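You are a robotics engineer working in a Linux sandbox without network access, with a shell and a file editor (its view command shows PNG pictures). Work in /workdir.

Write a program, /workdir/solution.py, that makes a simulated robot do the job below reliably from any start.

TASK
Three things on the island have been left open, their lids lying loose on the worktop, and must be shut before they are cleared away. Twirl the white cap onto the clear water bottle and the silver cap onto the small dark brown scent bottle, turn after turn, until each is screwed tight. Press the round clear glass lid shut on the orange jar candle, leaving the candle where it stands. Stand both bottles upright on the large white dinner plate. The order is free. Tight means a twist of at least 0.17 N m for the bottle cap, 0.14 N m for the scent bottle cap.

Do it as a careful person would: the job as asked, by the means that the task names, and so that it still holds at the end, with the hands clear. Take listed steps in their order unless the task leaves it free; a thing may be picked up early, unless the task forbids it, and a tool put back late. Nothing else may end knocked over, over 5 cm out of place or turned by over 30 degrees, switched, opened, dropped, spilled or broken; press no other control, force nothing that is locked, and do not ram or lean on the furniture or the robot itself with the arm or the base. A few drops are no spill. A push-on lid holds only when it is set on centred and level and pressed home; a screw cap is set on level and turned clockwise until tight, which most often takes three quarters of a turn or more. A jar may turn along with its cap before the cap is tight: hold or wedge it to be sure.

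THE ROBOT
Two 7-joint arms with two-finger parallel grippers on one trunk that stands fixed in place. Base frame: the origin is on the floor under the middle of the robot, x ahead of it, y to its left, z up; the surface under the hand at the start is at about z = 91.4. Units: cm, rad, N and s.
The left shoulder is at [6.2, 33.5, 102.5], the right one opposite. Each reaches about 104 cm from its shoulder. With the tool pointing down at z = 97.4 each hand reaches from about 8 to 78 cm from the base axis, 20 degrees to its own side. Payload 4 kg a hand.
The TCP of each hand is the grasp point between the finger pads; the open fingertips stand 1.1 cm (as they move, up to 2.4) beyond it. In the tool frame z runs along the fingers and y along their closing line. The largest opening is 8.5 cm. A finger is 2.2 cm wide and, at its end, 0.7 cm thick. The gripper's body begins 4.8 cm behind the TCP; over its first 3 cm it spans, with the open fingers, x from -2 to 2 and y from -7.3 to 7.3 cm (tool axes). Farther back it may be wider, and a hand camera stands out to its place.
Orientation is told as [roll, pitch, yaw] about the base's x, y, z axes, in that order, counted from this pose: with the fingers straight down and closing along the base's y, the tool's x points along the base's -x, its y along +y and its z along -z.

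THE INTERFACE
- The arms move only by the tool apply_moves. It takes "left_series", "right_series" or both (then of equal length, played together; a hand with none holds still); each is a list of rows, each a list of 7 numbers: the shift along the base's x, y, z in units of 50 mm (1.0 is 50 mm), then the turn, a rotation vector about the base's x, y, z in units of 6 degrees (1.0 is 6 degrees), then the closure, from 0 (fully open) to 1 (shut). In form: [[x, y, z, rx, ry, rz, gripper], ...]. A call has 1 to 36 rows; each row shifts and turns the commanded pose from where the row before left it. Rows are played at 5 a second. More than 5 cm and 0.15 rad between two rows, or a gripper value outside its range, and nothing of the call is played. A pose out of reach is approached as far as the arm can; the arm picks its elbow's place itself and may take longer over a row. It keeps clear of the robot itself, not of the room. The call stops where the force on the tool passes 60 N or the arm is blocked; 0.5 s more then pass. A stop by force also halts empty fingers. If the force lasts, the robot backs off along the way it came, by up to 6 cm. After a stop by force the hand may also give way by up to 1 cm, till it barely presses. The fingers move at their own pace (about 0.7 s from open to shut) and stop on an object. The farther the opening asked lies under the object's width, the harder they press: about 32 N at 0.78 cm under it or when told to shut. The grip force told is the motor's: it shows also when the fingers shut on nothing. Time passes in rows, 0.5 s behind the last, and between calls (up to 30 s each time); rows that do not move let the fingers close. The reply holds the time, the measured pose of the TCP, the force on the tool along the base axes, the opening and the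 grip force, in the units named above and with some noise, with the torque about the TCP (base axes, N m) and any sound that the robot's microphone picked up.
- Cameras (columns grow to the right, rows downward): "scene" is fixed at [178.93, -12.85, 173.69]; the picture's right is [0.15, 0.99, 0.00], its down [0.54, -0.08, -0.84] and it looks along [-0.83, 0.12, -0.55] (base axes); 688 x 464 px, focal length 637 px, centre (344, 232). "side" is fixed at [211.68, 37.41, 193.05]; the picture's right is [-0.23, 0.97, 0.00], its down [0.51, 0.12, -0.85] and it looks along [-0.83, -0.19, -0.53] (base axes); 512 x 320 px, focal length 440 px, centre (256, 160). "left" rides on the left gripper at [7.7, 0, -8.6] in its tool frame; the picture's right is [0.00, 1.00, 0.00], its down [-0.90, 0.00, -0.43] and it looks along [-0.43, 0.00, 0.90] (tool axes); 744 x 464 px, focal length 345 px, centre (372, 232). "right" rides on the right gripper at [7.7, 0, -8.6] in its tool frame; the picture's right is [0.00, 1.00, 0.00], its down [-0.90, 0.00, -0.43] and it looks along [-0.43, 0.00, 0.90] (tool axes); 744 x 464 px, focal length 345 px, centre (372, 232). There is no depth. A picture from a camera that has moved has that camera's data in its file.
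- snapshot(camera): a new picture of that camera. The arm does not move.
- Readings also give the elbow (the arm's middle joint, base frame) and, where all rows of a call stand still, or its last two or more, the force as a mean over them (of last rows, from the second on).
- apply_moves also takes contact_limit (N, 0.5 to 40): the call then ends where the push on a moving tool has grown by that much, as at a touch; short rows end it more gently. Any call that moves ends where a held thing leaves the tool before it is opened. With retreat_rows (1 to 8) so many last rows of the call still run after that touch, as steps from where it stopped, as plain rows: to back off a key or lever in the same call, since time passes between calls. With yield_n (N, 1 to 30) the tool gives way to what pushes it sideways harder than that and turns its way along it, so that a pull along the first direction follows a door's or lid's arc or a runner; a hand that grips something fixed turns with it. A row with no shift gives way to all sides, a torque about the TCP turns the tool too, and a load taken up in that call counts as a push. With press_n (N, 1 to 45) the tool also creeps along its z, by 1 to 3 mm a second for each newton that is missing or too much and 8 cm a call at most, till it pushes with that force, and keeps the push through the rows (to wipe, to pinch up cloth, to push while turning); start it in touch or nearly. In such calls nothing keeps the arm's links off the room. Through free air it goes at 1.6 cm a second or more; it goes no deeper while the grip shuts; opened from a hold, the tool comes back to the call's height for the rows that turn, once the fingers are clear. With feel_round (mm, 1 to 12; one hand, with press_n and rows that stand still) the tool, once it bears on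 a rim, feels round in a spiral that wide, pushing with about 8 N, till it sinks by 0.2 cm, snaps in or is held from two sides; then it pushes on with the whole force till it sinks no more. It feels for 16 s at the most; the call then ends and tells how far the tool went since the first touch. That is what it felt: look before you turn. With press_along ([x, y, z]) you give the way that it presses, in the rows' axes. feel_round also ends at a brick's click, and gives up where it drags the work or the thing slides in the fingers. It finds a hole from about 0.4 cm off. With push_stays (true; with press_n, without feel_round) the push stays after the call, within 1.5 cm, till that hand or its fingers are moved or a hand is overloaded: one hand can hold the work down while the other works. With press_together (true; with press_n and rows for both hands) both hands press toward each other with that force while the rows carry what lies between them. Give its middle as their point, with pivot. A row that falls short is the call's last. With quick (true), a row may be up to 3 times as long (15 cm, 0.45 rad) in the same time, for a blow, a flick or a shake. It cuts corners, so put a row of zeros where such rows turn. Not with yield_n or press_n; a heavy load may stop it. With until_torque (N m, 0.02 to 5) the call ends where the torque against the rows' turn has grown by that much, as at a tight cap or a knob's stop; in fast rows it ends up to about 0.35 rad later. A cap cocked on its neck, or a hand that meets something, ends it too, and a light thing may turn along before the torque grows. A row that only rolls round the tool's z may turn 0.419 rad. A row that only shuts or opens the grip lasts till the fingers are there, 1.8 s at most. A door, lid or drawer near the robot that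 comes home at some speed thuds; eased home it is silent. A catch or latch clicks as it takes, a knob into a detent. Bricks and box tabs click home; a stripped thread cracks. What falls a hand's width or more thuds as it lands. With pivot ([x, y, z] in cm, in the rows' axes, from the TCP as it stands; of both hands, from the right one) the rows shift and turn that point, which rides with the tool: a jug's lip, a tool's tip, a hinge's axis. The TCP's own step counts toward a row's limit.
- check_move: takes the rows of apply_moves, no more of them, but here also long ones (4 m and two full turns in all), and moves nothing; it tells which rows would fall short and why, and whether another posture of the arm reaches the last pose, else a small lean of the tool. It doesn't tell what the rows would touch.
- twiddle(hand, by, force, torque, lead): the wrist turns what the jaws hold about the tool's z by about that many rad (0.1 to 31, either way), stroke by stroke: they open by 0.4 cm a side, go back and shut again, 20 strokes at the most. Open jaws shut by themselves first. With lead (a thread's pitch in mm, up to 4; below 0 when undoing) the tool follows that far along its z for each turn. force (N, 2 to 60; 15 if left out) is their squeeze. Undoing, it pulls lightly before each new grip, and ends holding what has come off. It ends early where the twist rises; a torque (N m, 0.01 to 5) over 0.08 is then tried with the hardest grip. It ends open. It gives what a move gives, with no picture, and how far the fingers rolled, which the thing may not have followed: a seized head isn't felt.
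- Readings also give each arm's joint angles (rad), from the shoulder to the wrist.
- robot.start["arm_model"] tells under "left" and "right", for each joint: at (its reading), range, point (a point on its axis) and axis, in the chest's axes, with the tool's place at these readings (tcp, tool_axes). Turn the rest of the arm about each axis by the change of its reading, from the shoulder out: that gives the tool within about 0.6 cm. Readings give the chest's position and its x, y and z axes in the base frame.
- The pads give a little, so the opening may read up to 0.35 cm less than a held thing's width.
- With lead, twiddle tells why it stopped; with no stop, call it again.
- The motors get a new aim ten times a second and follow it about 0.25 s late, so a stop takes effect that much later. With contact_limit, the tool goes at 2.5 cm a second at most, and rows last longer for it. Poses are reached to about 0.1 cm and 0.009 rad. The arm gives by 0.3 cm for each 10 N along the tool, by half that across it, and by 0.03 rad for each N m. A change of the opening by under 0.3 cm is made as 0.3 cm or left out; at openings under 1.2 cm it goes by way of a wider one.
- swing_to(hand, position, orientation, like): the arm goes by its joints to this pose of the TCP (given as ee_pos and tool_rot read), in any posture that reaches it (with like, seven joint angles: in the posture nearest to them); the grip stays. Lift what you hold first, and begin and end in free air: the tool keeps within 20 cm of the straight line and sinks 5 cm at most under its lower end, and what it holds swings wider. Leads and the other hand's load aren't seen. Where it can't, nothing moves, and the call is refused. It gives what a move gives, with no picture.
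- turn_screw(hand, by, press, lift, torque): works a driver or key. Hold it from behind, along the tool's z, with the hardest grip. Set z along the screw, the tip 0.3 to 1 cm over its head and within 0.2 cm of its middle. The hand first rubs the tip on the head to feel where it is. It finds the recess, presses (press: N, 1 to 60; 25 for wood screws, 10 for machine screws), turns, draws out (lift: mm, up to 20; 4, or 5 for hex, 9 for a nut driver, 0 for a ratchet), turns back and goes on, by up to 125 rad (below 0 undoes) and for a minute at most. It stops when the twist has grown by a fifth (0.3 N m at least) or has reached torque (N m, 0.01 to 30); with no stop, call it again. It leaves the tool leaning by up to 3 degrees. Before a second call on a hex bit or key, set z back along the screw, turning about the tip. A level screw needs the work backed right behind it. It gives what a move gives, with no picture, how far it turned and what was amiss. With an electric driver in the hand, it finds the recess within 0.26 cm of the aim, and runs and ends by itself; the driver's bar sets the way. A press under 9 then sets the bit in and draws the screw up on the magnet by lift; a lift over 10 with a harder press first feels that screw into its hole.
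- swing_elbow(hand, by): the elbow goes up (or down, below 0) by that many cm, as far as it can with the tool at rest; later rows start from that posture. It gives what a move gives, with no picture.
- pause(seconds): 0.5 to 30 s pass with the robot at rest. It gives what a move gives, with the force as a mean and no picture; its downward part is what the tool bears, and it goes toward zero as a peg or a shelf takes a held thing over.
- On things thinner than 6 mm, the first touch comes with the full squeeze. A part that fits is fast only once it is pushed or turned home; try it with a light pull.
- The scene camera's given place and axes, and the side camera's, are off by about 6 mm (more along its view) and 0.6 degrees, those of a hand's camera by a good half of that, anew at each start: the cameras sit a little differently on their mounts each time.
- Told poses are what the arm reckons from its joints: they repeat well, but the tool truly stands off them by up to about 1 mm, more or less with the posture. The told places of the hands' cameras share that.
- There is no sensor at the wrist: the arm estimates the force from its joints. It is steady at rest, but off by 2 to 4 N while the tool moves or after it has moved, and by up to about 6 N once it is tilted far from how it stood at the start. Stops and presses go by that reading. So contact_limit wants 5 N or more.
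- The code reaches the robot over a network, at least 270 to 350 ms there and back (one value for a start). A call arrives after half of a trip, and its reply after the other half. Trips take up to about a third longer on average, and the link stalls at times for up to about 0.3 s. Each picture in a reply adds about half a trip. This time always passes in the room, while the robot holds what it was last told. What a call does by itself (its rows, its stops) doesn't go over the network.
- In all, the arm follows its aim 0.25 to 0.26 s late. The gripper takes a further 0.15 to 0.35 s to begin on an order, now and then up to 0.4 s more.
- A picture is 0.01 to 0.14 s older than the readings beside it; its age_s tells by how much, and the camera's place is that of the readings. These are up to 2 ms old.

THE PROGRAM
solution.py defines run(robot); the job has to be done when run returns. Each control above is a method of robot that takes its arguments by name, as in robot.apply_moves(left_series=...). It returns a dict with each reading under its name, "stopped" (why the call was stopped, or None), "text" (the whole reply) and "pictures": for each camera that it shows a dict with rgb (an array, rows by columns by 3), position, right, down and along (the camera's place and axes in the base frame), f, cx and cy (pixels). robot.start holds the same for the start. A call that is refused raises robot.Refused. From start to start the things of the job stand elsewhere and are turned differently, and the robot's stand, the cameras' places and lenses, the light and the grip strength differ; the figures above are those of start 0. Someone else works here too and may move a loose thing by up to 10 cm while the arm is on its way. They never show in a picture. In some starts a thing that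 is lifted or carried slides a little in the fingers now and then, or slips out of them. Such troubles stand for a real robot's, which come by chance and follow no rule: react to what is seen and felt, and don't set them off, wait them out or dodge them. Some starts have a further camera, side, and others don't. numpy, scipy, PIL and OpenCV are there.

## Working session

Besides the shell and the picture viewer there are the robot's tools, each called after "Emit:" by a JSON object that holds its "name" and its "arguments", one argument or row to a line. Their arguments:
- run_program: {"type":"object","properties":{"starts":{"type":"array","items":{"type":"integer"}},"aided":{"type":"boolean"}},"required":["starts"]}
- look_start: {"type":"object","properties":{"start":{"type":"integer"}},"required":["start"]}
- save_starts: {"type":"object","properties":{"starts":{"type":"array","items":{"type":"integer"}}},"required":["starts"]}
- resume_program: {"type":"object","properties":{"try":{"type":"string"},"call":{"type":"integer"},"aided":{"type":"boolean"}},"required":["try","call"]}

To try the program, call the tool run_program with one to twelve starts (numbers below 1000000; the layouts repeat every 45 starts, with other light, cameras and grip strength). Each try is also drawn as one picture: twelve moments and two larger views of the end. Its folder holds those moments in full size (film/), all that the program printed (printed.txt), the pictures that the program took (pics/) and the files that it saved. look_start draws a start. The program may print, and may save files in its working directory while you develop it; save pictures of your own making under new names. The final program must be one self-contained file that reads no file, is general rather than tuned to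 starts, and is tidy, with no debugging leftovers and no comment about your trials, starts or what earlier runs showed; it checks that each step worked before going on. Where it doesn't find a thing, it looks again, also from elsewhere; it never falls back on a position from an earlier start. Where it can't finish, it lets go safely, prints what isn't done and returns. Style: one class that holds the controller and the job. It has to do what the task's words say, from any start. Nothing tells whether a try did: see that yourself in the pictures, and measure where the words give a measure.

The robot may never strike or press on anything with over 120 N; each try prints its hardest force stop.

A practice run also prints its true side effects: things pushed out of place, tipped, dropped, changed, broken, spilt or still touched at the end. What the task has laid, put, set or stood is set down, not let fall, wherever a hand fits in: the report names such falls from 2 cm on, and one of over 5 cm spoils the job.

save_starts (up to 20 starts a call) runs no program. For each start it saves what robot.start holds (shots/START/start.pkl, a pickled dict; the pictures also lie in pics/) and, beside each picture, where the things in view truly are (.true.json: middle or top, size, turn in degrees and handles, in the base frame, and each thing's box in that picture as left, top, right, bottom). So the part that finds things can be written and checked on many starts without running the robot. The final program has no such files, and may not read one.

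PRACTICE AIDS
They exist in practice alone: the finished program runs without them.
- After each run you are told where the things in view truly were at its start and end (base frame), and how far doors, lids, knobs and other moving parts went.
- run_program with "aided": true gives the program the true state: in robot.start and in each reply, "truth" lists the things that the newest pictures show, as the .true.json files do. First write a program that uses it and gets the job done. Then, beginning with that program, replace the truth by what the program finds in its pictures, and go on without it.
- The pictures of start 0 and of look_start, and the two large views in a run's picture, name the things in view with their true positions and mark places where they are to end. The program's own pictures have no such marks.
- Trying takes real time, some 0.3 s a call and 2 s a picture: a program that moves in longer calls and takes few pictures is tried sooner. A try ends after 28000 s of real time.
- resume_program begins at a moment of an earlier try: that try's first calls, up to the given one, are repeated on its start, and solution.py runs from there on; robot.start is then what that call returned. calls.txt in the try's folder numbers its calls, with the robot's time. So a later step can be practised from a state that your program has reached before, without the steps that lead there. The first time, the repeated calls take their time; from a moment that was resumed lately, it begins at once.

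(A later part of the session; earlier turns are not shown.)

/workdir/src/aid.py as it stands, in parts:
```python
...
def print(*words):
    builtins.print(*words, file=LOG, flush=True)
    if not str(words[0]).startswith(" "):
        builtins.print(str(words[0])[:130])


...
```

View /workdir/view/a.png

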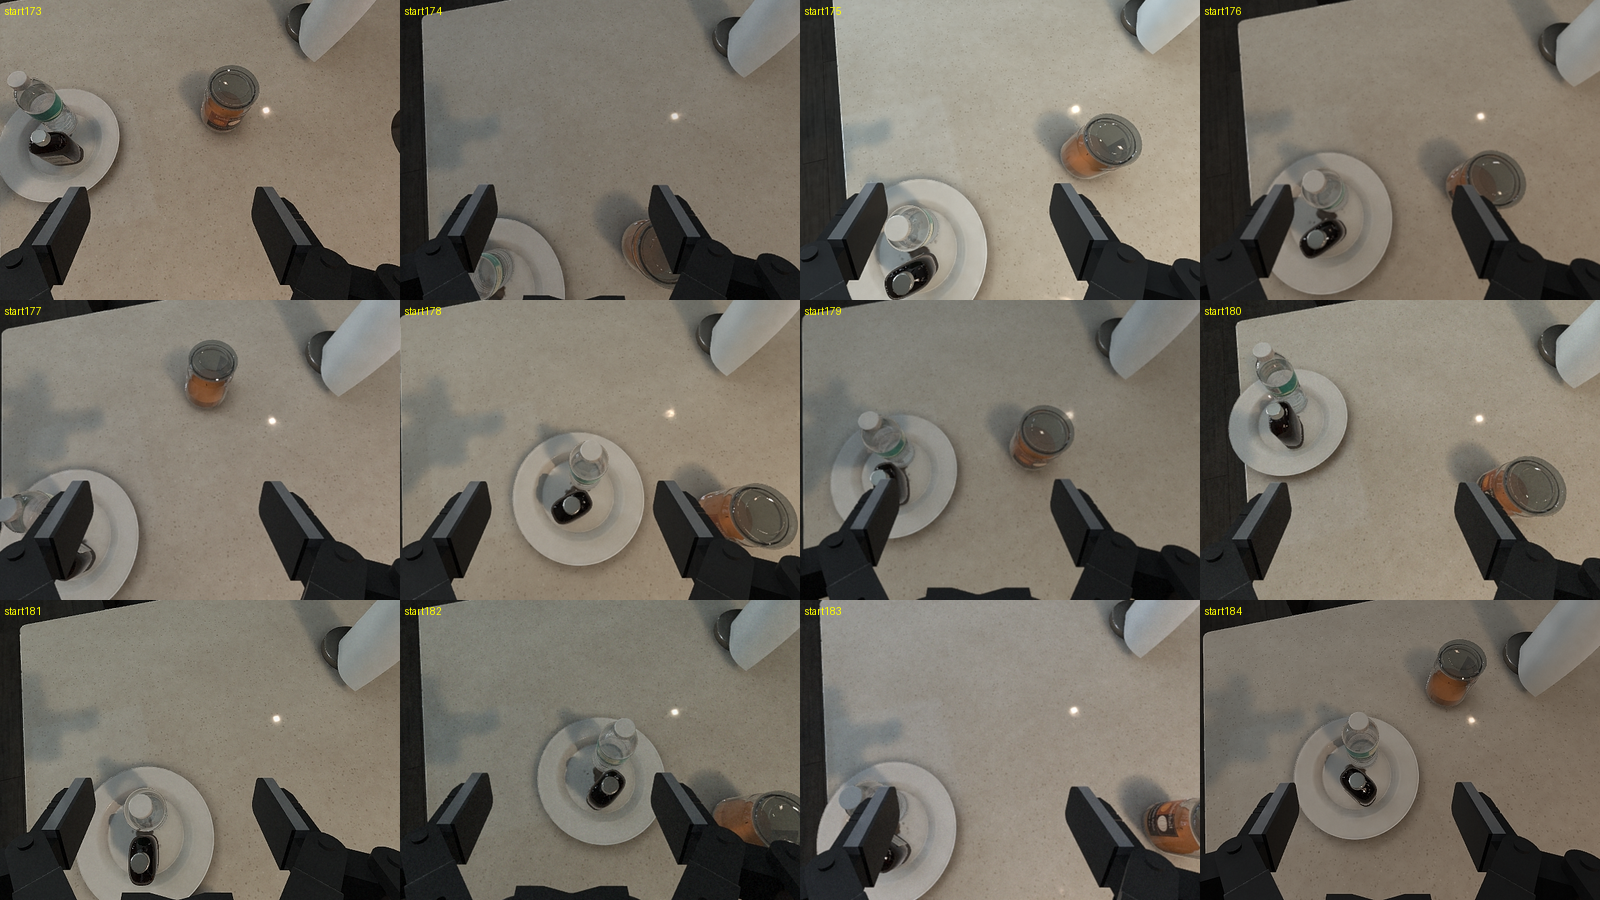

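View /workdir/runs/034_start173/film.png

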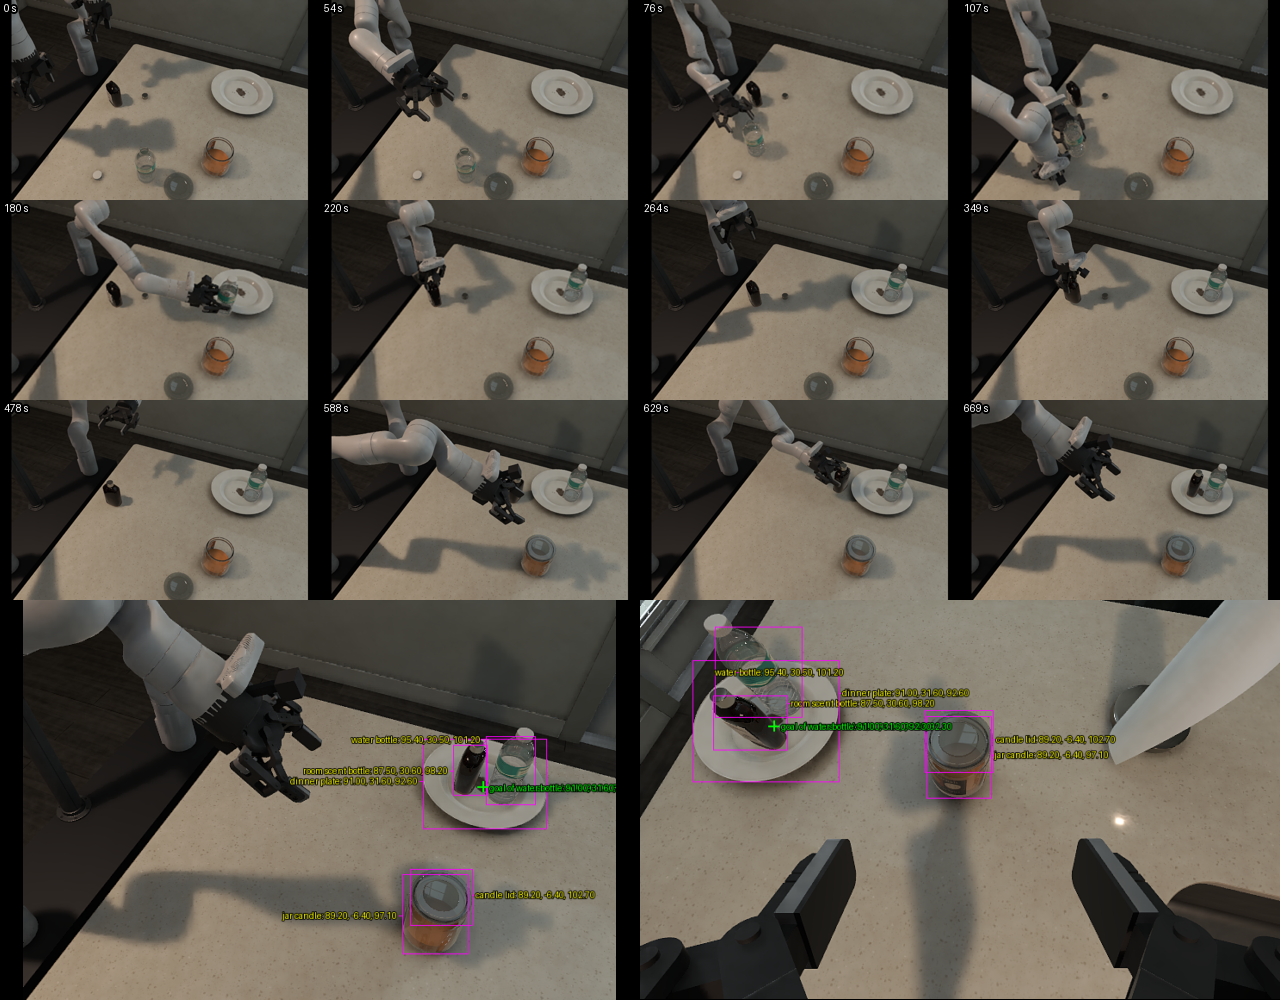

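Emit:
{"name": "run_program", "arguments": {
  "starts": [185,186,187,188,189,190,191,192,193,194,195,196]
}}

```text
start 185: the program ran to its end; ended at 423 s after 176 calls; force stops 0; side effects: none; picture: runs/035_start185/film.png
truly, at the start (base frame, cm): room scent bottle middle [40.0, 5.9, 97.6], turned -139.0 degrees; jar candle middle [78.3, -4.9, 97.1], turned 128.0 degrees; dinner plate middle [68.1, 31.9, 92.6], turned 83.0 degrees; water bottle middle [52.1, -9.6, 100.5], turned 48.0 degrees; scent bottle cap middle [47.0, 12.9, 92.2], turned -90.0 degrees; bottle cap middle [47.0, -27.1, 92.0], turned -90.0 degrees
truly, at the end (base frame, cm): room scent bottle middle [64.4, 31.5, 98.2], turned -39.0 degrees; jar candle middle [78.3, -4.9, 97.1], turned 128.0 degrees; dinner plate middle [68.1, 31.9, 92.6], turned 83.0 degrees; water bottle middle [72.2, 30.6, 101.2], turned 59.0 degrees; candle lid middle [78.3, -4.9, 102.7], turned -78.0 degrees
truly, parts that move: spray button slides from 0 (shut) to 3 (open) mm: -0 at the start, -0 to -0 on the way, -0 at the end; spray head slides from 0 (shut) to 70 (open) mm: -0 at the start, -0 to -0 on the way, -0 at the end
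The white cap is tight: 0.32 N m after 4.5 rad.
The silver cap is tight: 0.29 N m after 4.3 rad.
The glass lid has snapped home.
The job is done.

start 186: the program ran to its end; ended at 483 s after 203 calls; force stops 0; side effects: none; picture: runs/035_start186/film.png
truly, at the start (base frame, cm): room scent bottle middle [54.9, 20.1, 97.6], turned -124.0 degrees; jar candle middle [64.9, -22.3, 97.1], turned 163.0 degrees; dinner plate middle [96.4, 23.6, 92.6], turned 173.0 degrees; water bottle middle [49.5, -10.1, 100.5], turned 29.0 degrees; scent bottle cap middle [47.2, 15.0, 92.2], turned -90.0 degrees; bottle cap middle [47.2, -25.0, 92.0], turned -90.0 degrees
truly, at the end (base frame, cm): room scent bottle middle [92.8, 23.2, 98.2], turned 173.0 degrees; jar candle middle [64.9, -22.3, 97.1], turned 163.0 degrees; dinner plate middle [96.4, 23.6, 92.6], turned 173.0 degrees; water bottle middle [100.7, 22.2, 101.2], turned 69.0 degrees; candle lid middle [64.9, -22.3, 102.8], turned -100.0 degrees
truly, parts that move: spray head slides from 0 (shut) to 70 (open) mm: -0 at the start, -0 to -0 on the way, -0 at the end; spray button slides from 0 (shut) to 3 (open) mm: -0 at the start, -0 to -0 on the way, -0 at the end
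The white cap is tight: 0.32 N m after 4.5 rad.
The silver cap is tight: 0.29 N m after 4.7 rad.
The glass lid has snapped home.
The job is done.

start 187: the program ran to its end; ended at 438 s after 171 calls; force stops 0; side effects: none; picture: runs/035_start187/film.png
truly, at the start (base frame, cm): room scent bottle middle [39.3, 25.7, 97.6], turned -119.0 degrees; jar candle middle [61.3, -8.5, 97.1], turned 39.0 degrees; dinner plate middle [72.0, 22.0, 92.6], turned 149.0 degrees; water bottle middle [52.3, -31.8, 100.5], turned -103.0 degrees; scent bottle cap middle [34.3, 15.0, 92.2], turned -90.0 degrees; bottle cap middle [34.3, -25.0, 92.0], turned -90.0 degrees
truly, at the end (base frame, cm): room scent bottle middle [68.4, 21.9, 98.2], turned 116.0 degrees; jar candle middle [61.3, -8.5, 97.1], turned 39.0 degrees; dinner plate middle [72.0, 22.0, 92.6], turned 149.0 degrees; water bottle middle [76.1, 20.0, 101.2], turned -17.0 degrees; candle lid middle [61.3, -8.5, 102.8], turned -101.0 degrees; bottle cap middle [76.1, 20.0, 110.0], turned -177.0 degrees; scent bottle cap middle [68.4, 21.9, 103.9], turned 27.0 degrees
truly, parts that move: spray head slides from 0 (shut) to 70 (open) mm: -0 at the start, -0 to -0 on the way, -0 at the end; spray button slides from 0 (shut) to 3 (open) mm: -0 at the start, -0 to -0 on the way, -0 at the end
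The white cap is tight: 0.32 N m after 7.7 rad.
The silver cap is tight: 0.29 N m after 4.4 rad.
The glass lid has snapped home.
The job is done.

start 188: the program ran to its end; ended at 584 s after 234 calls; force stops 0; side effects: none; picture: runs/035_start188/film.png
truly, at the start (base frame, cm): room scent bottle middle [38.9, -13.0, 97.6], turned -70.0 degrees; jar candle middle [54.5, -6.8, 97.1], turned 171.0 degrees; dinner plate middle [84.9, 24.2, 92.6], turned -87.0 degrees; water bottle middle [56.8, -38.4, 100.5], turned -10.0 degrees; scent bottle cap middle [36.8, 10.0, 92.2], turned -90.0 degrees; bottle cap middle [36.8, -30.0, 92.0], turned -90.0 degrees
truly, at the end (base frame, cm): room scent bottle middle [87.9, 22.8, 98.2], turned -7.0 degrees; jar candle middle [54.5, -6.8, 97.1], turned 171.0 degrees; dinner plate middle [84.9, 24.2, 92.6], turned -87.0 degrees; water bottle middle [79.8, 24.1, 101.2], turned 23.0 degrees; candle lid middle [54.5, -6.8, 102.8], turned -21.0 degrees; bottle cap middle [79.8, 24.1, 110.0], turned 149.0 degrees
truly, parts that move: spray button slides from 0 (shut) to 3 (open) mm: -0 at the start, -0 to -0 on the way, -0 at the end; spray head slides from 0 (shut) to 70 (open) mm: -0 at the start, -0 to -0 on the way, -0 at the end
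The silver cap is tight: 0.29 N m after 4.7 rad.
The white cap is tight: 0.32 N m after 4.5 rad.
Setback: the right hand did not arrive with the glass lid: stopped in row 9 (right hand): the held thing left the tool; the commanded pose is now the measured one.
The glass lid has snapped home.
The job is done.

start 189: the program ran to its end; ended at 459 s after 195 calls; force stops 0; side effects: none; picture: runs/035_start189/film.png
truly, at the start (base frame, cm): room scent bottle middle [49.9, 0.7, 97.6], turned -135.0 degrees; jar candle middle [58.5, -15.4, 97.1], turned -58.0 degrees; dinner plate middle [81.7, 25.5, 92.6], turned 138.0 degrees; water bottle middle [48.7, -30.8, 100.5], turned 69.0 degrees; scent bottle cap middle [43.6, 20.0, 92.2], turned -90.0 degrees; bottle cap middle [43.6, -20.0, 92.0], turned -90.0 degrees
truly, at the end (base frame, cm): room scent bottle middle [77.7, 25.3, 98.2], turned 129.0 degrees; jar candle middle [58.5, -15.4, 97.1], turned -58.0 degrees; dinner plate middle [81.7, 25.5, 92.6], turned 138.0 degrees; water bottle middle [85.4, 24.0, 101.2], turned 171.0 degrees; candle lid middle [58.5, -15.4, 102.7], turned -84.0 degrees
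truly, parts that move: spray head slides from 0 (shut) to 70 (open) mm: -0 at the start, -0 to -0 on the way, -0 at the end; spray button slides from 0 (shut) to 3 (open) mm: -0 at the start, -0 to -0 on the way, -0 at the end
The white cap is tight: 0.32 N m after 4.4 rad.
The silver cap is tight: 0.29 N m after 4.7 rad.
The glass lid has snapped home.
The job is done.

start 190: the program ran to its end; ended at 574 s after 236 calls; force stops 0; side effects: none; picture: runs/035_start190/film.png
truly, at the start (base frame, cm): room scent bottle middle [47.1, 23.7, 97.6], turned 174.0 degrees; jar candle middle [101.6, -3.0, 97.1], turned 87.0 degrees; dinner plate middle [96.1, 19.8, 92.6], turned -88.0 degrees; water bottle middle [75.2, 9.4, 100.5], turned 99.0 degrees; bottle cap middle [55.7, -20.0, 92.0], turned -90.0 degrees; scent bottle cap middle [55.7, 20.0, 92.2], turned -90.0 degrees
truly, at the end (base frame, cm): room scent bottle middle [92.5, 19.6, 98.2], turned -99.0 degrees; jar candle middle [101.6, -3.0, 97.1], turned 87.0 degrees; dinner plate middle [96.1, 19.8, 92.6], turned -88.0 degrees; water bottle middle [100.4, 17.9, 101.2], turned 79.0 degrees; paper towel middle [93.7, -35.7, 107.1], its own corners [[100.0, -35.9, 93.9], [86.5, -33.8, 93.3], [95.5, -44.1, 116.3], [99.8, -35.8, 121.4]], 20% lying open; candle lid middle [101.6, -3.0, 102.7], turned -74.0 degrees
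truly, parts that move: spray head slides from 0 (shut) to 70 (open) mm: -0 at the start, -0 to -0 on the way, -0 at the end; tap spout turns from 0 (shut) to 90 (open) degrees: -31.3 at the start, -31.3 to -31.3 on the way, -31.3 at the end; spray button slides from 0 (shut) to 3 (open) mm: -0 at the start, -0 to -0 on the way, -0 at the end
The white cap is tight: 0.32 N m after 4.5 rad.
The silver cap is tight: 0.29 N m after 4.3 rad.
Setback: the right hand did not arrive with the glass lid: stopped in row 7 (right hand): the held thing left the tool; the commanded pose is now the measured one.
The glass lid has snapped home.
The job is done.

start 191: the program ran to its end; ended at 450 s after 184 calls; force stops 0; side effects: none; picture: runs/035_start191/film.png
truly, at the start (base frame, cm): room scent bottle middle [53.7, -3.9, 97.6], turned -156.0 degrees; jar candle middle [47.8, -16.8, 97.1], turned 86.0 degrees; dinner plate middle [87.7, 2.6, 92.6], turned 91.0 degrees; water bottle middle [64.2, -35.2, 100.5], turned 107.0 degrees; scent bottle cap middle [39.3, 10.0, 92.2], turned -90.0 degrees; bottle cap middle [39.3, -30.0, 92.0], turned -90.0 degrees
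truly, at the end (base frame, cm): room scent bottle middle [90.7, 0.5, 98.2], turned -38.0 degrees; jar candle middle [47.8, -16.8, 97.1], turned 86.0 degrees; dinner plate middle [87.7, 2.6, 92.6], turned 91.0 degrees; water bottle middle [83.4, 3.5, 101.2], turned -162.0 degrees; bottle cap middle [83.4, 3.5, 110.0], turned 81.0 degrees; candle lid middle [47.8, -16.8, 102.7], turned -27.0 degrees; scent bottle cap middle [90.7, 0.5, 103.9], turned 57.0 degrees
truly, parts that move: spray head slides from 0 (shut) to 70 (open) mm: -0 at the start, -0 to -0 on the way, -0 at the end; spray button slides from 0 (shut) to 3 (open) mm: -0 at the start, -0 to -0 on the way, -0 at the end
The silver cap is tight: 0.29 N m after 4.7 rad.
The white cap is tight: 0.32 N m after 4.5 rad.
The glass lid has snapped home.
The job is done.

start 192: the program ran to its end; ended at 416 s after 169 calls; force stops 0; side effects: none; picture: runs/035_start192/film.png
truly, at the start (base frame, cm): room scent bottle middle [44.5, -4.8, 97.6], turned -159.0 degrees; jar candle middle [62.6, -2.9, 97.1], turned 174.0 degrees; dinner plate middle [69.1, 30.8, 92.6], turned -81.0 degrees; water bottle middle [38.0, -29.9, 100.5], turned 139.0 degrees; bottle cap middle [40.3, -20.0, 92.0], turned -90.0 degrees; scent bottle cap middle [40.3, 20.0, 92.2], turned -90.0 degrees
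truly, at the end (base frame, cm): room scent bottle middle [65.3, 30.2, 98.2], turned 137.0 degrees; jar candle middle [62.6, -2.9, 97.1], turned 174.0 degrees; dinner plate middle [69.1, 30.8, 92.6], turned -81.0 degrees; water bottle middle [73.1, 29.4, 101.2], turned -56.0 degrees; candle lid middle [62.6, -2.9, 102.7], turned -88.0 degrees
truly, parts that move: spray button slides from 0 (shut) to 3 (open) mm: -0 at the start, -0 to -0 on the way, -0 at the end; spray head slides from 0 (shut) to 70 (open) mm: -0 at the start, -0 to -0 on the way, -0 at the end
The white cap is tight: 0.32 N m after 4.5 rad.
The silver cap is tight: 0.29 N m after 4.7 rad.
The glass lid has snapped home.
The job is done.

start 193: the program ran to its end; ended at 435 s after 183 calls; force stops 0; side effects: none; picture: runs/035_start193/film.png
truly, at the start (base frame, cm): room scent bottle middle [57.6, -5.6, 97.6], turned -178.0 degrees; jar candle middle [79.0, -26.3, 97.1], turned 96.0 degrees; dinner plate middle [99.6, 12.8, 92.6], turned 9.0 degrees; water bottle middle [58.1, -15.5, 100.5], turned -47.0 degrees; scent bottle cap middle [60.1, 0.0, 92.2], turned -90.0 degrees; bottle cap middle [60.1, -40.0, 92.0], turned -90.0 degrees
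truly, at the end (base frame, cm): room scent bottle middle [95.7, 12.8, 98.2], turned 167.0 degrees; jar candle middle [79.0, -26.3, 97.1], turned 96.0 degrees; dinner plate middle [99.6, 12.8, 92.6], turned 9.0 degrees; water bottle middle [103.5, 11.0, 101.2], turned -91.0 degrees; candle lid middle [79.0, -26.3, 102.8], turned -80.0 degrees
truly, parts that move: spray button slides from 0 (shut) to 3 (open) mm: -0 at the start, -0 to -0 on the way, -0 at the end; spray head slides from 0 (shut) to 70 (open) mm: -0 at the start, -0 to -0 on the way, -0 at the end
The white cap is tight: 0.32 N m after 4.5 rad.
The silver cap is tight: 0.29 N m after 4.6 rad.
The glass lid has snapped home.
The job is done.

start 194: the program ran to its end; ended at 397 s after 162 calls; force stops 0; side effects: none; picture: runs/035_start194/film.png
truly, at the start (base frame, cm): room scent bottle middle [43.6, 1.6, 97.6], turned 153.0 degrees; jar candle middle [95.2, -16.7, 97.1], turned -47.0 degrees; dinner plate middle [85.1, 9.4, 92.6], turned 21.0 degrees; water bottle middle [48.2, -15.5, 100.5], turned 106.0 degrees; scent bottle cap middle [44.3, 10.0, 92.2], turned -90.0 degrees; bottle cap middle [44.3, -30.0, 92.0], turned -90.0 degrees
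truly, at the end (base frame, cm): room scent bottle middle [81.1, 10.0, 98.2], turned 29.0 degrees; jar candle middle [95.2, -16.7, 97.1], turned -47.0 degrees; dinner plate middle [85.1, 9.4, 92.6], turned 21.0 degrees; water bottle middle [88.6, 6.9, 101.2], turned -174.0 degrees; bottle cap middle [88.6, 6.9, 110.0], turned 99.0 degrees; scent bottle cap middle [81.1, 10.0, 103.9], turned -84.0 degrees; candle lid middle [95.2, -16.7, 102.7], turned -81.0 degrees
truly, parts that move: spray button slides from 0 (shut) to 3 (open) mm: -0 at the start, -0 to -0 on the way, -0 at the end
The white cap is tight: 0.32 N m after 4.4 rad.
The silver cap is tight: 0.29 N m after 4.5 rad.
The glass lid has snapped home.
The job is done.

start 195: the program ran to its end; ended at 453 s after 190 calls; force stops 0; side effects: none; picture: runs/035_start195/film.png
truly, at the start (base frame, cm): room scent bottle middle [79.2, -2.2, 97.6], turned 60.0 degrees; jar candle middle [71.9, -14.4, 97.1], turned -18.0 degrees; dinner plate middle [76.7, 22.9, 92.6], turned -53.0 degrees; water bottle middle [49.8, -26.1, 100.5], turned 93.0 degrees; scent bottle cap middle [47.0, 4.5, 92.2], turned -90.0 degrees; bottle cap middle [47.0, -35.5, 92.0], turned -90.0 degrees
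truly, at the end (base frame, cm): room scent bottle middle [72.8, 22.7, 98.2], turned 82.0 degrees; jar candle middle [71.9, -14.4, 97.1], turned -18.0 degrees; dinner plate middle [76.7, 22.9, 92.6], turned -53.0 degrees; water bottle middle [80.9, 21.0, 101.2], turned 123.0 degrees; candle lid middle [71.9, -14.4, 102.8], turned -78.0 degrees; bottle cap middle [80.9, 21.0, 110.0], turned 103.0 degrees; scent bottle cap middle [72.8, 22.7, 103.9], turned 1.0 degrees
truly, parts that move: spray button slides from 0 (shut) to 3 (open) mm: -0 at the start, -0 to -0 on the way, -0 at the end; spray head slides from 0 (shut) to 70 (open) mm: -0 at the start, -0 to -0 on the way, -0 at the end
The white cap is tight: 0.32 N m after 4.4 rad.
The silver cap is tight: 0.29 N m after 4.4 rad.
The glass lid has snapped home.
The job is done.

start 196: the program ran to its end; ended at 376 s after 149 calls; force stops 0; side effects: none; picture: runs/035_start196/film.png
truly, at the start (base frame, cm): room scent bottle middle [37.8, 3.8, 97.6], turned 169.0 degrees; jar candle middle [66.3, -7.1, 97.1], turned -117.0 degrees; dinner plate middle [55.6, 27.0, 92.6], turned 10.0 degrees; water bottle middle [49.4, -34.0, 100.5], turned -77.0 degrees; bottle cap middle [27.4, -25.0, 92.0], turned -90.0 degrees; scent bottle cap middle [27.4, 15.0, 92.2], turned -90.0 degrees
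truly, at the end (base frame, cm): room scent bottle middle [52.1, 26.6, 98.2], turned -131.0 degrees; jar candle middle [66.3, -7.1, 97.1], turned -117.0 degrees; dinner plate middle [55.6, 27.0, 92.6], turned 10.0 degrees; water bottle middle [59.7, 25.5, 101.2], turned -34.0 degrees; candle lid middle [66.3, -7.1, 102.8], turned -88.0 degrees; bottle cap middle [59.7, 25.5, 110.0], turned 21.0 degrees
truly, parts that move: spray head slides from 0 (shut) to 70 (open) mm: -0 at the start, -0 to -0 on the way, -0 at the end; spray button slides from 0 (shut) to 3 (open) mm: -0 at the start, -0 to -0 on the way, -0 at the end; left base unit door turns from 0 (shut) to 108 (open) degrees: 0 at the start, 0 to 0 on the way, 0 at the end
The white cap is tight: 0.32 N m after 4.5 rad.
The silver cap is tight: 0.29 N m after 4.6 rad.
The glass lid has snapped home.
The job is done.
```

```bash
cd /workdir && cat > tools/ends.py <<'E'
import sys,glob
from PIL import Image, ImageDraw
runs=sorted(glob.glob(f'runs/{sys.argv[1]}_*'))
W,H=400,267
out=Image.new('RGB',(W*4,H*((len(runs)+3)//4)))
for i,r in enumerate(runs):
    f=sorted(glob.glob(r+'/film/*.png'))[-1]
    im=Image.open(f).convert('RGB').resize((W,H),Image.LANCZOS)
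    ImageDraw.Draw(im).text((5,5),r.split('_')[-1],fill=(255,255,0))
    out.paste(im,(i%4*W,i//4*H))
out.save('view/a.png')
E
python tools/ends.py 035
```

```text
(no output)
```

View /workdir/view/a.png

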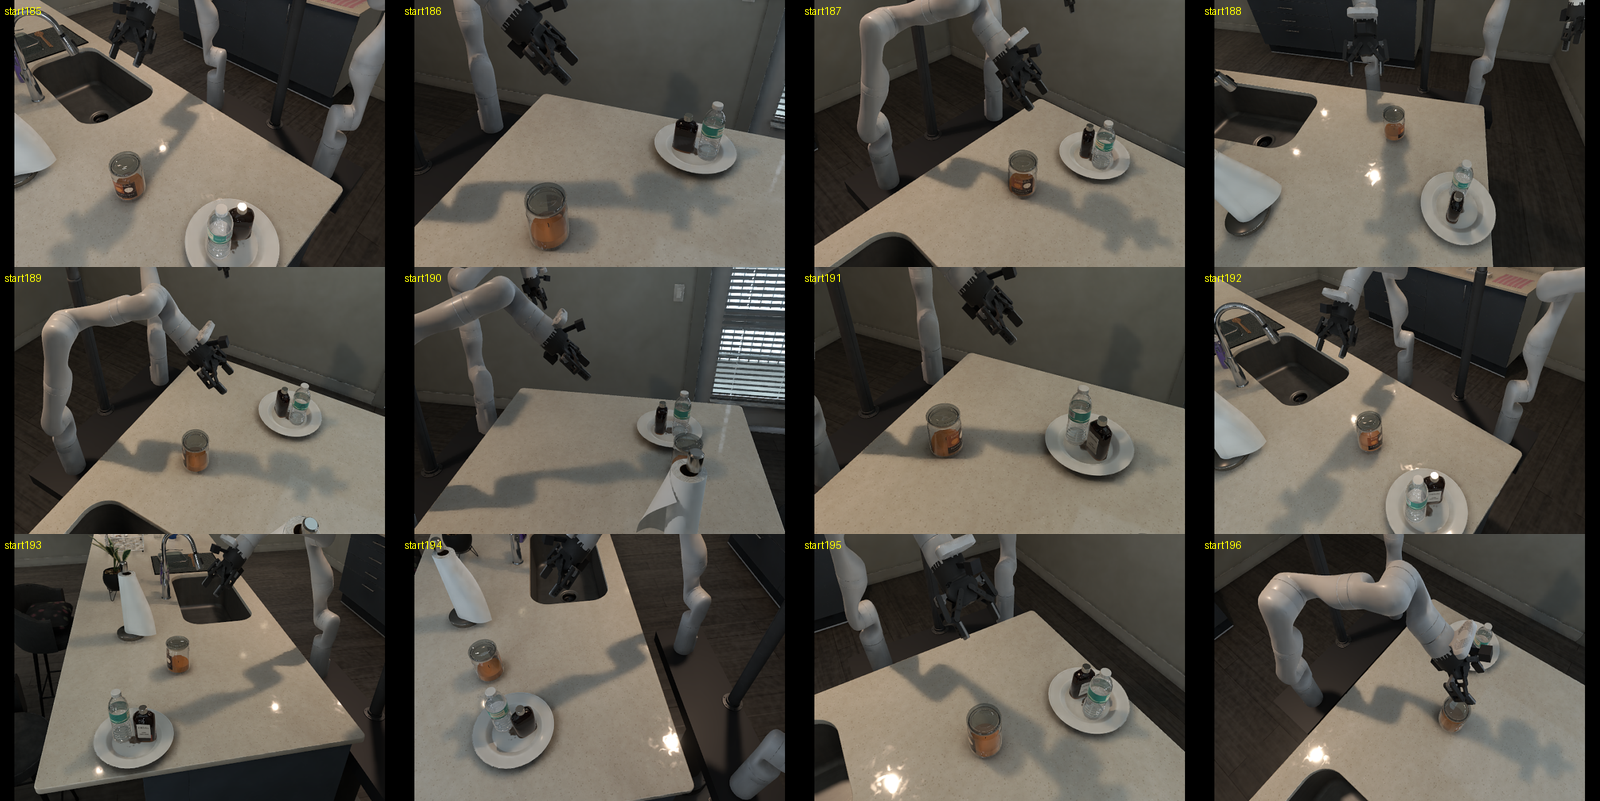

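Emit:
{"name": "run_program", "arguments": {
  "starts": [197,198,199,200,201,202,203,204,205,206,207,208]
}}

```text
start 197: the program ran to its end; ended at 421 s after 174 calls; force stops 0; side effects: none; picture: runs/036_start197/film.png
truly, at the start (base frame, cm): room scent bottle middle [33.8, -4.1, 97.6], turned -55.0 degrees; jar candle middle [60.3, -6.8, 97.1], turned 161.0 degrees; dinner plate middle [74.9, 21.7, 92.6], turned -151.0 degrees; water bottle middle [41.4, -16.4, 100.5], turned 70.0 degrees; scent bottle cap middle [28.5, 10.0, 92.2], turned -90.0 degrees; bottle cap middle [28.5, -30.0, 92.0], turned -90.0 degrees
truly, at the end (base frame, cm): room scent bottle middle [71.4, 21.5, 98.2], turned -51.0 degrees; jar candle middle [60.3, -6.8, 97.1], turned 161.0 degrees; dinner plate middle [74.9, 21.7, 92.6], turned -151.0 degrees; water bottle middle [78.9, 19.5, 101.2], turned 148.0 degrees; candle lid middle [60.3, -6.8, 102.8], turned -98.0 degrees; bottle cap middle [78.9, 19.5, 110.0], turned 94.0 degrees; scent bottle cap middle [71.4, 21.5, 103.9], turned -69.0 degrees
truly, parts that move: spray button slides from 0 (shut) to 3 (open) mm: -0 at the start, -0 to -0 on the way, -0 at the end; spray head slides from 0 (shut) to 70 (open) mm: -0 at the start, -0 to -0 on the way, -0 at the end
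The white cap is tight: 0.32 N m after 4.4 rad.
The silver cap is tight: 0.29 N m after 4.6 rad.
The glass lid has snapped home.
The job is done.

start 198: the program ran to its end; ended at 369 s after 142 calls; force stops 0; side effects: none; picture: runs/036_start198/film.png
truly, at the start (base frame, cm): room scent bottle middle [53.0, 3.6, 97.6], turned -129.0 degrees; jar candle middle [90.3, -15.6, 97.1], turned 3.0 degrees; dinner plate middle [85.4, 22.2, 92.6], turned 105.0 degrees; water bottle middle [46.4, -19.9, 100.5], turned 109.0 degrees; scent bottle cap middle [60.3, 20.0, 92.2], turned -90.0 degrees; bottle cap middle [60.3, -20.0, 92.0], turned -90.0 degrees
truly, at the end (base frame, cm): room scent bottle middle [81.8, 21.7, 98.2], turned -145.0 degrees; jar candle middle [90.3, -15.6, 97.1], turned 3.0 degrees; dinner plate middle [85.4, 22.2, 92.6], turned 105.0 degrees; water bottle middle [89.6, 20.4, 101.2], turned 147.0 degrees; candle lid middle [90.3, -15.6, 102.8], turned -90.0 degrees; paper towel middle [93.7, -35.7, 107.1], its own corners [[100.0, -35.9, 93.9], [86.5, -33.8, 93.3], [95.5, -44.1, 116.3], [99.8, -35.8, 121.4]], 20% lying open; bottle cap middle [89.6, 20.4, 110.0], turned 43.0 degrees
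truly, parts that move: spray button slides from 0 (shut) to 3 (open) mm: -0 at the start, -0 to -0 on the way, -0 at the end; spray head slides from 0 (shut) to 70 (open) mm: -0 at the start, -0 to -0 on the way, -0 at the end; tap spout turns from 0 (shut) to 90 (open) degrees: -31.3 at the start, -31.3 to -31.3 on the way, -31.3 at the end
The white cap is tight: 0.32 N m after 4.4 rad.
The silver cap is tight: 0.29 N m after 4.7 rad.
The glass lid has snapped home.
The job is done.

start 199: the program ran to its end; ended at 480 s after 191 calls; force stops 0; side effects: none; picture: runs/036_start199/film.png
truly, at the start (base frame, cm): room scent bottle middle [48.7, -13.9, 97.6], turned -52.0 degrees; jar candle middle [89.6, -22.9, 97.1], turned -82.0 degrees; dinner plate middle [97.9, 22.6, 92.6], turned 127.0 degrees; water bottle middle [69.8, -8.5, 100.5], turned -100.0 degrees; scent bottle cap middle [58.5, 10.0, 92.2], turned -90.0 degrees; bottle cap middle [58.5, -30.0, 92.0], turned -90.0 degrees
truly, at the end (base frame, cm): room scent bottle middle [94.3, 21.9, 98.2], turned -7.0 degrees; jar candle middle [89.6, -22.9, 97.1], turned -82.0 degrees; dinner plate middle [97.9, 22.6, 92.6], turned 127.0 degrees; water bottle middle [102.1, 21.0, 101.2], turned -84.0 degrees; candle lid middle [89.6, -22.9, 102.7], turned -88.0 degrees
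truly, parts that move: spray button slides from 0 (shut) to 3 (open) mm: -0 at the start, -0 to -0 on the way, -0 at the end; spray head slides from 0 (shut) to 70 (open) mm: -0 at the start, -0 to -0 on the way, -0 at the end
The white cap is tight: 0.32 N m after 4.6 rad.
The silver cap is tight: 0.29 N m after 4.5 rad.
The glass lid has snapped home.
The job is done.

start 200: the program ran to its end; ended at 406 s after 174 calls; force stops 0; side effects: none; picture: runs/036_start200/film.png
truly, at the start (base frame, cm): room scent bottle middle [55.5, 0.2, 97.6], turned 66.0 degrees; jar candle middle [93.1, -4.4, 97.1], turned -59.0 degrees; dinner plate middle [82.6, 27.4, 92.6], turned 153.0 degrees; water bottle middle [58.4, 12.3, 100.5], turned 136.0 degrees; bottle cap middle [52.0, -18.9, 92.0], turned -90.0 degrees; scent bottle cap middle [52.0, 21.1, 92.2], turned -90.0 degrees
truly, at the end (base frame, cm): room scent bottle middle [78.9, 26.8, 98.2], turned -45.0 degrees; jar candle middle [93.1, -4.4, 97.1], turned -59.0 degrees; dinner plate middle [82.6, 27.4, 92.6], turned 153.0 degrees; water bottle middle [86.8, 25.8, 101.2], turned 178.0 degrees; candle lid middle [93.1, -4.4, 102.8], turned -79.0 degrees
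truly, parts that move: spray head slides from 0 (shut) to 70 (open) mm: -0 at the start, -0 to -0 on the way, -0 at the end; spray button slides from 0 (shut) to 3 (open) mm: -0 at the start, -0 to -0 on the way, -0 at the end
The white cap is tight: 0.32 N m after 4.6 rad.
The silver cap is tight: 0.29 N m after 4.5 rad.
The glass lid has snapped home.
The job is done.

start 201: the program ran to its end; ended at 451 s after 191 calls; force stops 0; side effects: none; picture: runs/036_start201/film.png
truly, at the start (base frame, cm): room scent bottle middle [80.2, -4.1, 97.6], turned -53.0 degrees; jar candle middle [89.4, -21.9, 97.1], turned 118.0 degrees; dinner plate middle [92.9, 25.3, 92.6], turned 124.0 degrees; water bottle middle [61.9, 6.4, 100.5], turned -85.0 degrees; scent bottle cap middle [53.6, 15.0, 92.2], turned -90.0 degrees; bottle cap middle [53.6, -25.0, 92.0], turned -90.0 degrees
truly, at the end (base frame, cm): room scent bottle middle [89.3, 24.9, 98.2], turned -6.0 degrees; jar candle middle [89.4, -21.9, 97.1], turned 118.0 degrees; dinner plate middle [92.9, 25.3, 92.6], turned 124.0 degrees; water bottle middle [96.8, 23.9, 101.2], turned -67.0 degrees; candle lid middle [89.4, -21.9, 102.7], turned -90.0 degrees
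truly, parts that move: spray button slides from 0 (shut) to 3 (open) mm: -0 at the start, -0 to -0 on the way, -0 at the end; spray head slides from 0 (shut) to 70 (open) mm: -0 at the start, -0 to -0 on the way, -0 at the end
The white cap is tight: 0.32 N m after 4.5 rad.
The silver cap is tight: 0.29 N m after 5.6 rad.
The glass lid has snapped home.
The job is done.

start 202: the program ran to its end; ended at 398 s after 158 calls; force stops 0; side effects: none; picture: runs/036_start202/film.png
truly, at the start (base frame, cm): room scent bottle middle [38.7, 22.7, 97.6], turned 122.0 degrees; jar candle middle [86.3, -12.7, 97.1], turned 123.0 degrees; dinner plate middle [65.5, 18.2, 92.6], turned -50.0 degrees; water bottle middle [36.4, -1.0, 100.5], turned -166.0 degrees; scent bottle cap middle [40.1, 10.0, 92.2], turned -90.0 degrees; bottle cap middle [40.1, -30.0, 92.0], turned -90.0 degrees
truly, at the end (base frame, cm): room scent bottle middle [61.9, 17.2, 98.2], turned 42.0 degrees; jar candle middle [86.3, -12.7, 97.1], turned 123.0 degrees; dinner plate middle [65.5, 18.2, 92.6], turned -50.0 degrees; water bottle middle [69.9, 17.1, 101.2], turned -87.0 degrees; candle lid middle [86.3, -12.7, 102.7], turned -79.0 degrees; bottle cap middle [69.9, 17.1, 110.0], turned 120.0 degrees; scent bottle cap middle [61.9, 17.2, 103.9], turned -75.0 degrees
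truly, parts that move: spray button slides from 0 (shut) to 3 (open) mm: -0 at the start, -0 to -0 on the way, -0 at the end; spray head slides from 0 (shut) to 70 (open) mm: -0 at the start, -0 to -0 on the way, -0 at the end
The white cap is tight: 0.32 N m after 4.4 rad.
The silver cap is tight: 0.29 N m after 4.7 rad.
The glass lid has snapped home.
The job is done.

start 203: the program ran to its end; ended at 433 s after 173 calls; force stops 0; side effects: none; picture: runs/036_start203/film.png
truly, at the start (base frame, cm): room scent bottle middle [53.2, 3.1, 97.6], turned -160.0 degrees; jar candle middle [98.2, -20.1, 97.1], turned 131.0 degrees; dinner plate middle [91.9, 14.6, 92.6], turned 74.0 degrees; water bottle middle [48.6, -25.6, 100.5], turned -177.0 degrees; scent bottle cap middle [56.1, 10.0, 92.2], turned -90.0 degrees; bottle cap middle [56.1, -30.0, 92.0], turned -90.0 degrees
truly, at the end (base frame, cm): room scent bottle middle [88.5, 12.7, 98.2], turned 116.0 degrees; jar candle middle [98.2, -20.1, 97.1], turned 131.0 degrees; dinner plate middle [91.9, 14.6, 92.6], turned 74.0 degrees; water bottle middle [96.2, 14.6, 101.2], turned -123.0 degrees; scent bottle cap middle [88.5, 12.7, 103.9], turned -121.0 degrees; candle lid middle [98.2, -20.1, 102.7], turned -84.0 degrees; bottle cap middle [96.2, 14.6, 110.0], turned 144.0 degrees
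truly, parts that move: spray head slides from 0 (shut) to 70 (open) mm: -0 at the start, -0 to -0 on the way, -0 at the end; spray button slides from 0 (shut) to 3 (open) mm: -0 at the start, -0 to -0 on the way, -0 at the end
The white cap is tight: 0.32 N m after 4.4 rad.
The silver cap is tight: 0.29 N m after 4.5 rad.
The glass lid has snapped home.
The job is done.

start 204: the program ran to its end; ended at 462 s after 181 calls; force stops 0; side effects: none; picture: runs/036_start204/film.png
truly, at the start (base frame, cm): room scent bottle middle [67.7, 10.2, 97.6], turned 137.0 degrees; jar candle middle [62.0, -6.0, 97.1], turned -14.0 degrees; dinner plate middle [91.0, 22.3, 92.6], turned 73.0 degrees; water bottle middle [42.5, 4.4, 100.5], turned 93.0 degrees; scent bottle cap middle [42.0, 17.1, 92.2], turned -90.0 degrees; bottle cap middle [42.0, -22.9, 92.0], turned -90.0 degrees
truly, at the end (base frame, cm): room scent bottle middle [86.8, 22.1, 98.2], turned 175.0 degrees; jar candle middle [62.0, -6.0, 97.1], turned -14.0 degrees; dinner plate middle [91.0, 22.3, 92.6], turned 73.0 degrees; water bottle middle [95.4, 20.5, 101.2], turned -166.0 degrees; candle lid middle [62.0, -6.0, 102.8], turned -96.0 degrees
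truly, parts that move: spray button slides from 0 (shut) to 3 (open) mm: -0 at the start, -0 to -0 on the way, -0 at the end; spray head slides from 0 (shut) to 70 (open) mm: -0 at the start, -0 to -0 on the way, -0 at the end
The white cap is tight: 0.32 N m after 4.5 rad.
The silver cap is tight: 0.29 N m after 4.7 rad.
The glass lid has snapped home.
The job is done.

start 205: the program ran to its end; ended at 412 s after 166 calls; force stops 0; side effects: none; picture: runs/036_start205/film.png
truly, at the start (base frame, cm): room scent bottle middle [33.6, 1.6, 97.6], turned 135.0 degrees; jar candle middle [39.1, -16.6, 97.1], turned 104.0 degrees; dinner plate middle [68.9, 10.4, 92.6], turned -4.0 degrees; water bottle middle [52.2, -28.2, 100.5], turned 176.0 degrees; scent bottle cap middle [32.6, 10.0, 92.2], turned -90.0 degrees; bottle cap middle [32.6, -30.0, 92.0], turned -90.0 degrees
truly, at the end (base frame, cm): room scent bottle middle [65.4, 11.0, 98.2], turned 160.0 degrees; jar candle middle [39.1, -16.6, 97.1], turned 103.0 degrees; dinner plate middle [68.9, 10.4, 92.6], turned -4.0 degrees; water bottle middle [72.7, 7.8, 101.2], turned -122.0 degrees; bottle cap middle [72.7, 7.8, 110.0], turned 60.0 degrees; scent bottle cap middle [65.4, 11.0, 103.9], turned -14.0 degrees; candle lid middle [39.1, -16.6, 102.7], turned -21.0 degrees
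truly, parts that move: spray button slides from 0 (shut) to 3 (open) mm: -0 at the start, -0 to -0 on the way, -0 at the end; spray head slides from 0 (shut) to 70 (open) mm: -0 at the start, -0 to -0 on the way, -0 at the end; left base unit door turns from 0 (shut) to 108 (open) degrees: 0 at the start, 0 to 0 on the way, 0 at the end
The white cap is tight: 0.32 N m after 4.5 rad.
The silver cap is tight: 0.29 N m after 4.4 rad.
The glass lid has snapped home.
The job is done.

start 206: the program ran to its end; ended at 422 s after 156 calls; force stops 0; side effects: none; picture: runs/036_start206/film.png
truly, at the start (base frame, cm): room scent bottle middle [56.7, 8.3, 97.6], turned -100.0 degrees; jar candle middle [83.3, -13.2, 97.1], turned -61.0 degrees; dinner plate middle [91.0, 13.7, 92.6], turned 145.0 degrees; water bottle middle [44.1, -3.2, 100.5], turned 96.0 degrees; scent bottle cap middle [47.0, 5.4, 92.2], turned -90.0 degrees; bottle cap middle [47.0, -34.6, 92.0], turned -90.0 degrees
truly, at the end (base frame, cm): room scent bottle middle [87.3, 13.8, 98.2], turned 125.0 degrees; jar candle middle [83.3, -13.2, 97.1], turned -61.0 degrees; dinner plate middle [91.0, 13.7, 92.6], turned 145.0 degrees; water bottle middle [94.2, 11.6, 101.2], turned 163.0 degrees; candle lid middle [83.3, -13.2, 102.7], turned -77.0 degrees; bottle cap middle [94.2, 11.6, 110.0], turned 107.0 degrees; scent bottle cap middle [87.3, 13.8, 103.9], turned -52.0 degrees
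truly, parts that move: spray head slides from 0 (shut) to 70 (open) mm: -0 at the start, -0 to -0 on the way, -0 at the end; spray button slides from 0 (shut) to 3 (open) mm: -0 at the start, -0 to -0 on the way, -0 at the end
The white cap is tight: 0.32 N m after 4.4 rad.
The silver cap is tight: 0.29 N m after 4.5 rad.
The glass lid has snapped home.
The job is done.

start 207: the program ran to its end; ended at 436 s after 174 calls; force stops 0; side effects: none; picture: runs/036_start207/film.png
truly, at the start (base frame, cm): room scent bottle middle [70.9, -8.9, 97.6], turned -29.0 degrees; jar candle middle [93.6, -6.7, 97.1], turned 144.0 degrees; dinner plate middle [74.7, 17.3, 92.6], turned -175.0 degrees; water bottle middle [58.0, -13.8, 100.5], turned -161.0 degrees; scent bottle cap middle [55.7, 10.0, 92.2], turned -90.0 degrees; bottle cap middle [55.7, -30.0, 92.0], turned -90.0 degrees
truly, at the end (base frame, cm): room scent bottle middle [70.7, 17.7, 98.2], turned 17.0 degrees; jar candle middle [93.6, -6.7, 97.1], turned 144.0 degrees; dinner plate middle [74.7, 17.3, 92.6], turned -175.0 degrees; water bottle middle [78.5, 14.9, 101.2], turned -139.0 degrees; bottle cap middle [78.5, 14.9, 110.0], turned 61.0 degrees; candle lid middle [93.6, -6.7, 102.8], turned -76.0 degrees; scent bottle cap middle [70.7, 17.7, 103.9], turned -68.0 degrees
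truly, parts that move: spray button slides from 0 (shut) to 3 (open) mm: -0 at the start, -0 to -0 on the way, -0 at the end; spray head slides from 0 (shut) to 70 (open) mm: -0 at the start, -0 to -0 on the way, -0 at the end
The white cap is tight: 0.32 N m after 4.5 rad.
The silver cap is tight: 0.29 N m after 4.7 rad.
The glass lid has snapped home.
The job is done.

start 208: the program ran to its end; ended at 393 s after 159 calls; force stops 0; side effects: none; picture: runs/036_start208/film.png
truly, at the start (base frame, cm): room scent bottle middle [41.0, -12.2, 97.6], turned 4.0 degrees; jar candle middle [86.0, -16.1, 97.1], turned 40.0 degrees; dinner plate middle [80.8, 14.2, 92.6], turned -87.0 degrees; water bottle middle [59.2, -9.5, 100.5], turned -97.0 degrees; scent bottle cap middle [41.7, 10.0, 92.2], turned -90.0 degrees; bottle cap middle [41.7, -30.0, 92.0], turned -90.0 degrees
truly, at the end (base frame, cm): room scent bottle middle [76.8, 14.4, 98.2], turned -59.0 degrees; jar candle middle [86.0, -16.1, 97.1], turned 40.0 degrees; dinner plate middle [80.8, 14.2, 92.6], turned -87.0 degrees; water bottle middle [84.9, 12.0, 101.2], turned -15.0 degrees; candle lid middle [86.0, -16.1, 102.7], turned -81.0 degrees; bottle cap middle [84.9, 12.0, 110.0], turned 100.0 degrees; scent bottle cap middle [76.8, 14.4, 103.9], turned -82.0 degrees
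truly, parts that move: spray button slides from 0 (shut) to 3 (open) mm: -0 at the start, -0 to -0 on the way, -0 at the end
The white cap is tight: 0.32 N m after 4.5 rad.
The silver cap is tight: 0.29 N m after 4.5 rad.
The glass lid has snapped home.
The job is done.
```

```bash
cd /workdir && python tools/ends.py 036; cmp solution.py dev/final_v2.py && cmp solution.py runs/036_start208/solution.py && echo same; grep -c "" solution.py; grep -nE "open\(|pickle|truth|start [0-9]|TODO|debug|earlier run|time\.sleep" solution.py; grep -n "^class \|^def run" solution.py; grep -n "#" solution.py | grep -v -- "-----" | cut -c1-140; grep -H Setback runs/03[456]_*/printed.txt | sed 's/: stopped in.*left the tool.*/ (left the tool)/' | cut -c10-140; python - <<'E'
import ast
t=ast.parse(open('solution.py').read())
names=[n.id for n in ast.walk(t) if isinstance(n,ast.Name) and isinstance(n.ctx,ast.Load)]+[n.attr for n in ast.walk(t) if isinstance(n,ast.Attribute)]
defs=[n.name for n in ast.walk(t) if isinstance(n,ast.FunctionDef)]+[x.id for n in t.body if isinstance(n,ast.Assign) for x in ast.walk(n.targets[0]) if isinstance(x,ast.Name)]+[a.name for n in t.body if isinstance(n,ast.ImportFrom) for a in n.names]
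print('unused:',[d for d in defs if d not in names])
E
```

```text
same
1392
81:class Setback(Exception):
256:class Job:
1391:def run(robot):
32:# way: legs from flying height to the gripping pose; angles: the arm's joints at their end.
34:# offset: from the TCP to the middle of the thing's underside, in the tool's frame.
45:# What the things look like: convex solids, each given by rings of (height, radius).
57:# The agreement with a picture's edges that the outline of a thing in plain sight has.
59:# Where a hand looks from, at first and when something is missing: x, y to its own side, z, heading, pitch.
63:# side, top: the TCP's height and the bottle's width in a grip from there; seat: how far the cap
64:# sinks over the neck before it is turned; tight: the twist that the cap needs, in N m; slot: how far
65:# from the plate's middle the bottle is to stand.
start173/printed.txt:Setback: the left hand does not hold the scent bottle as it should.
start173/printed.txt:Setback: the right hand did not arrive with the scent bottle (left the tool)
start173/printed.txt:Setback: the scent bottle has slid too far down in the fingers.
start179/printed.txt:Setback: the right hand did not arrive with the scent bottle (left the tool)
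start179/printed.txt:Setback: the right hand did not arrive with the glass lid (left the tool)
start188/printed.txt:Setback: the right hand did not arrive with the glass lid (left the tool)
start190/printed.txt:Setback: the right hand did not arrive with the glass lid (left the tool)
unused: ['__init__']
```

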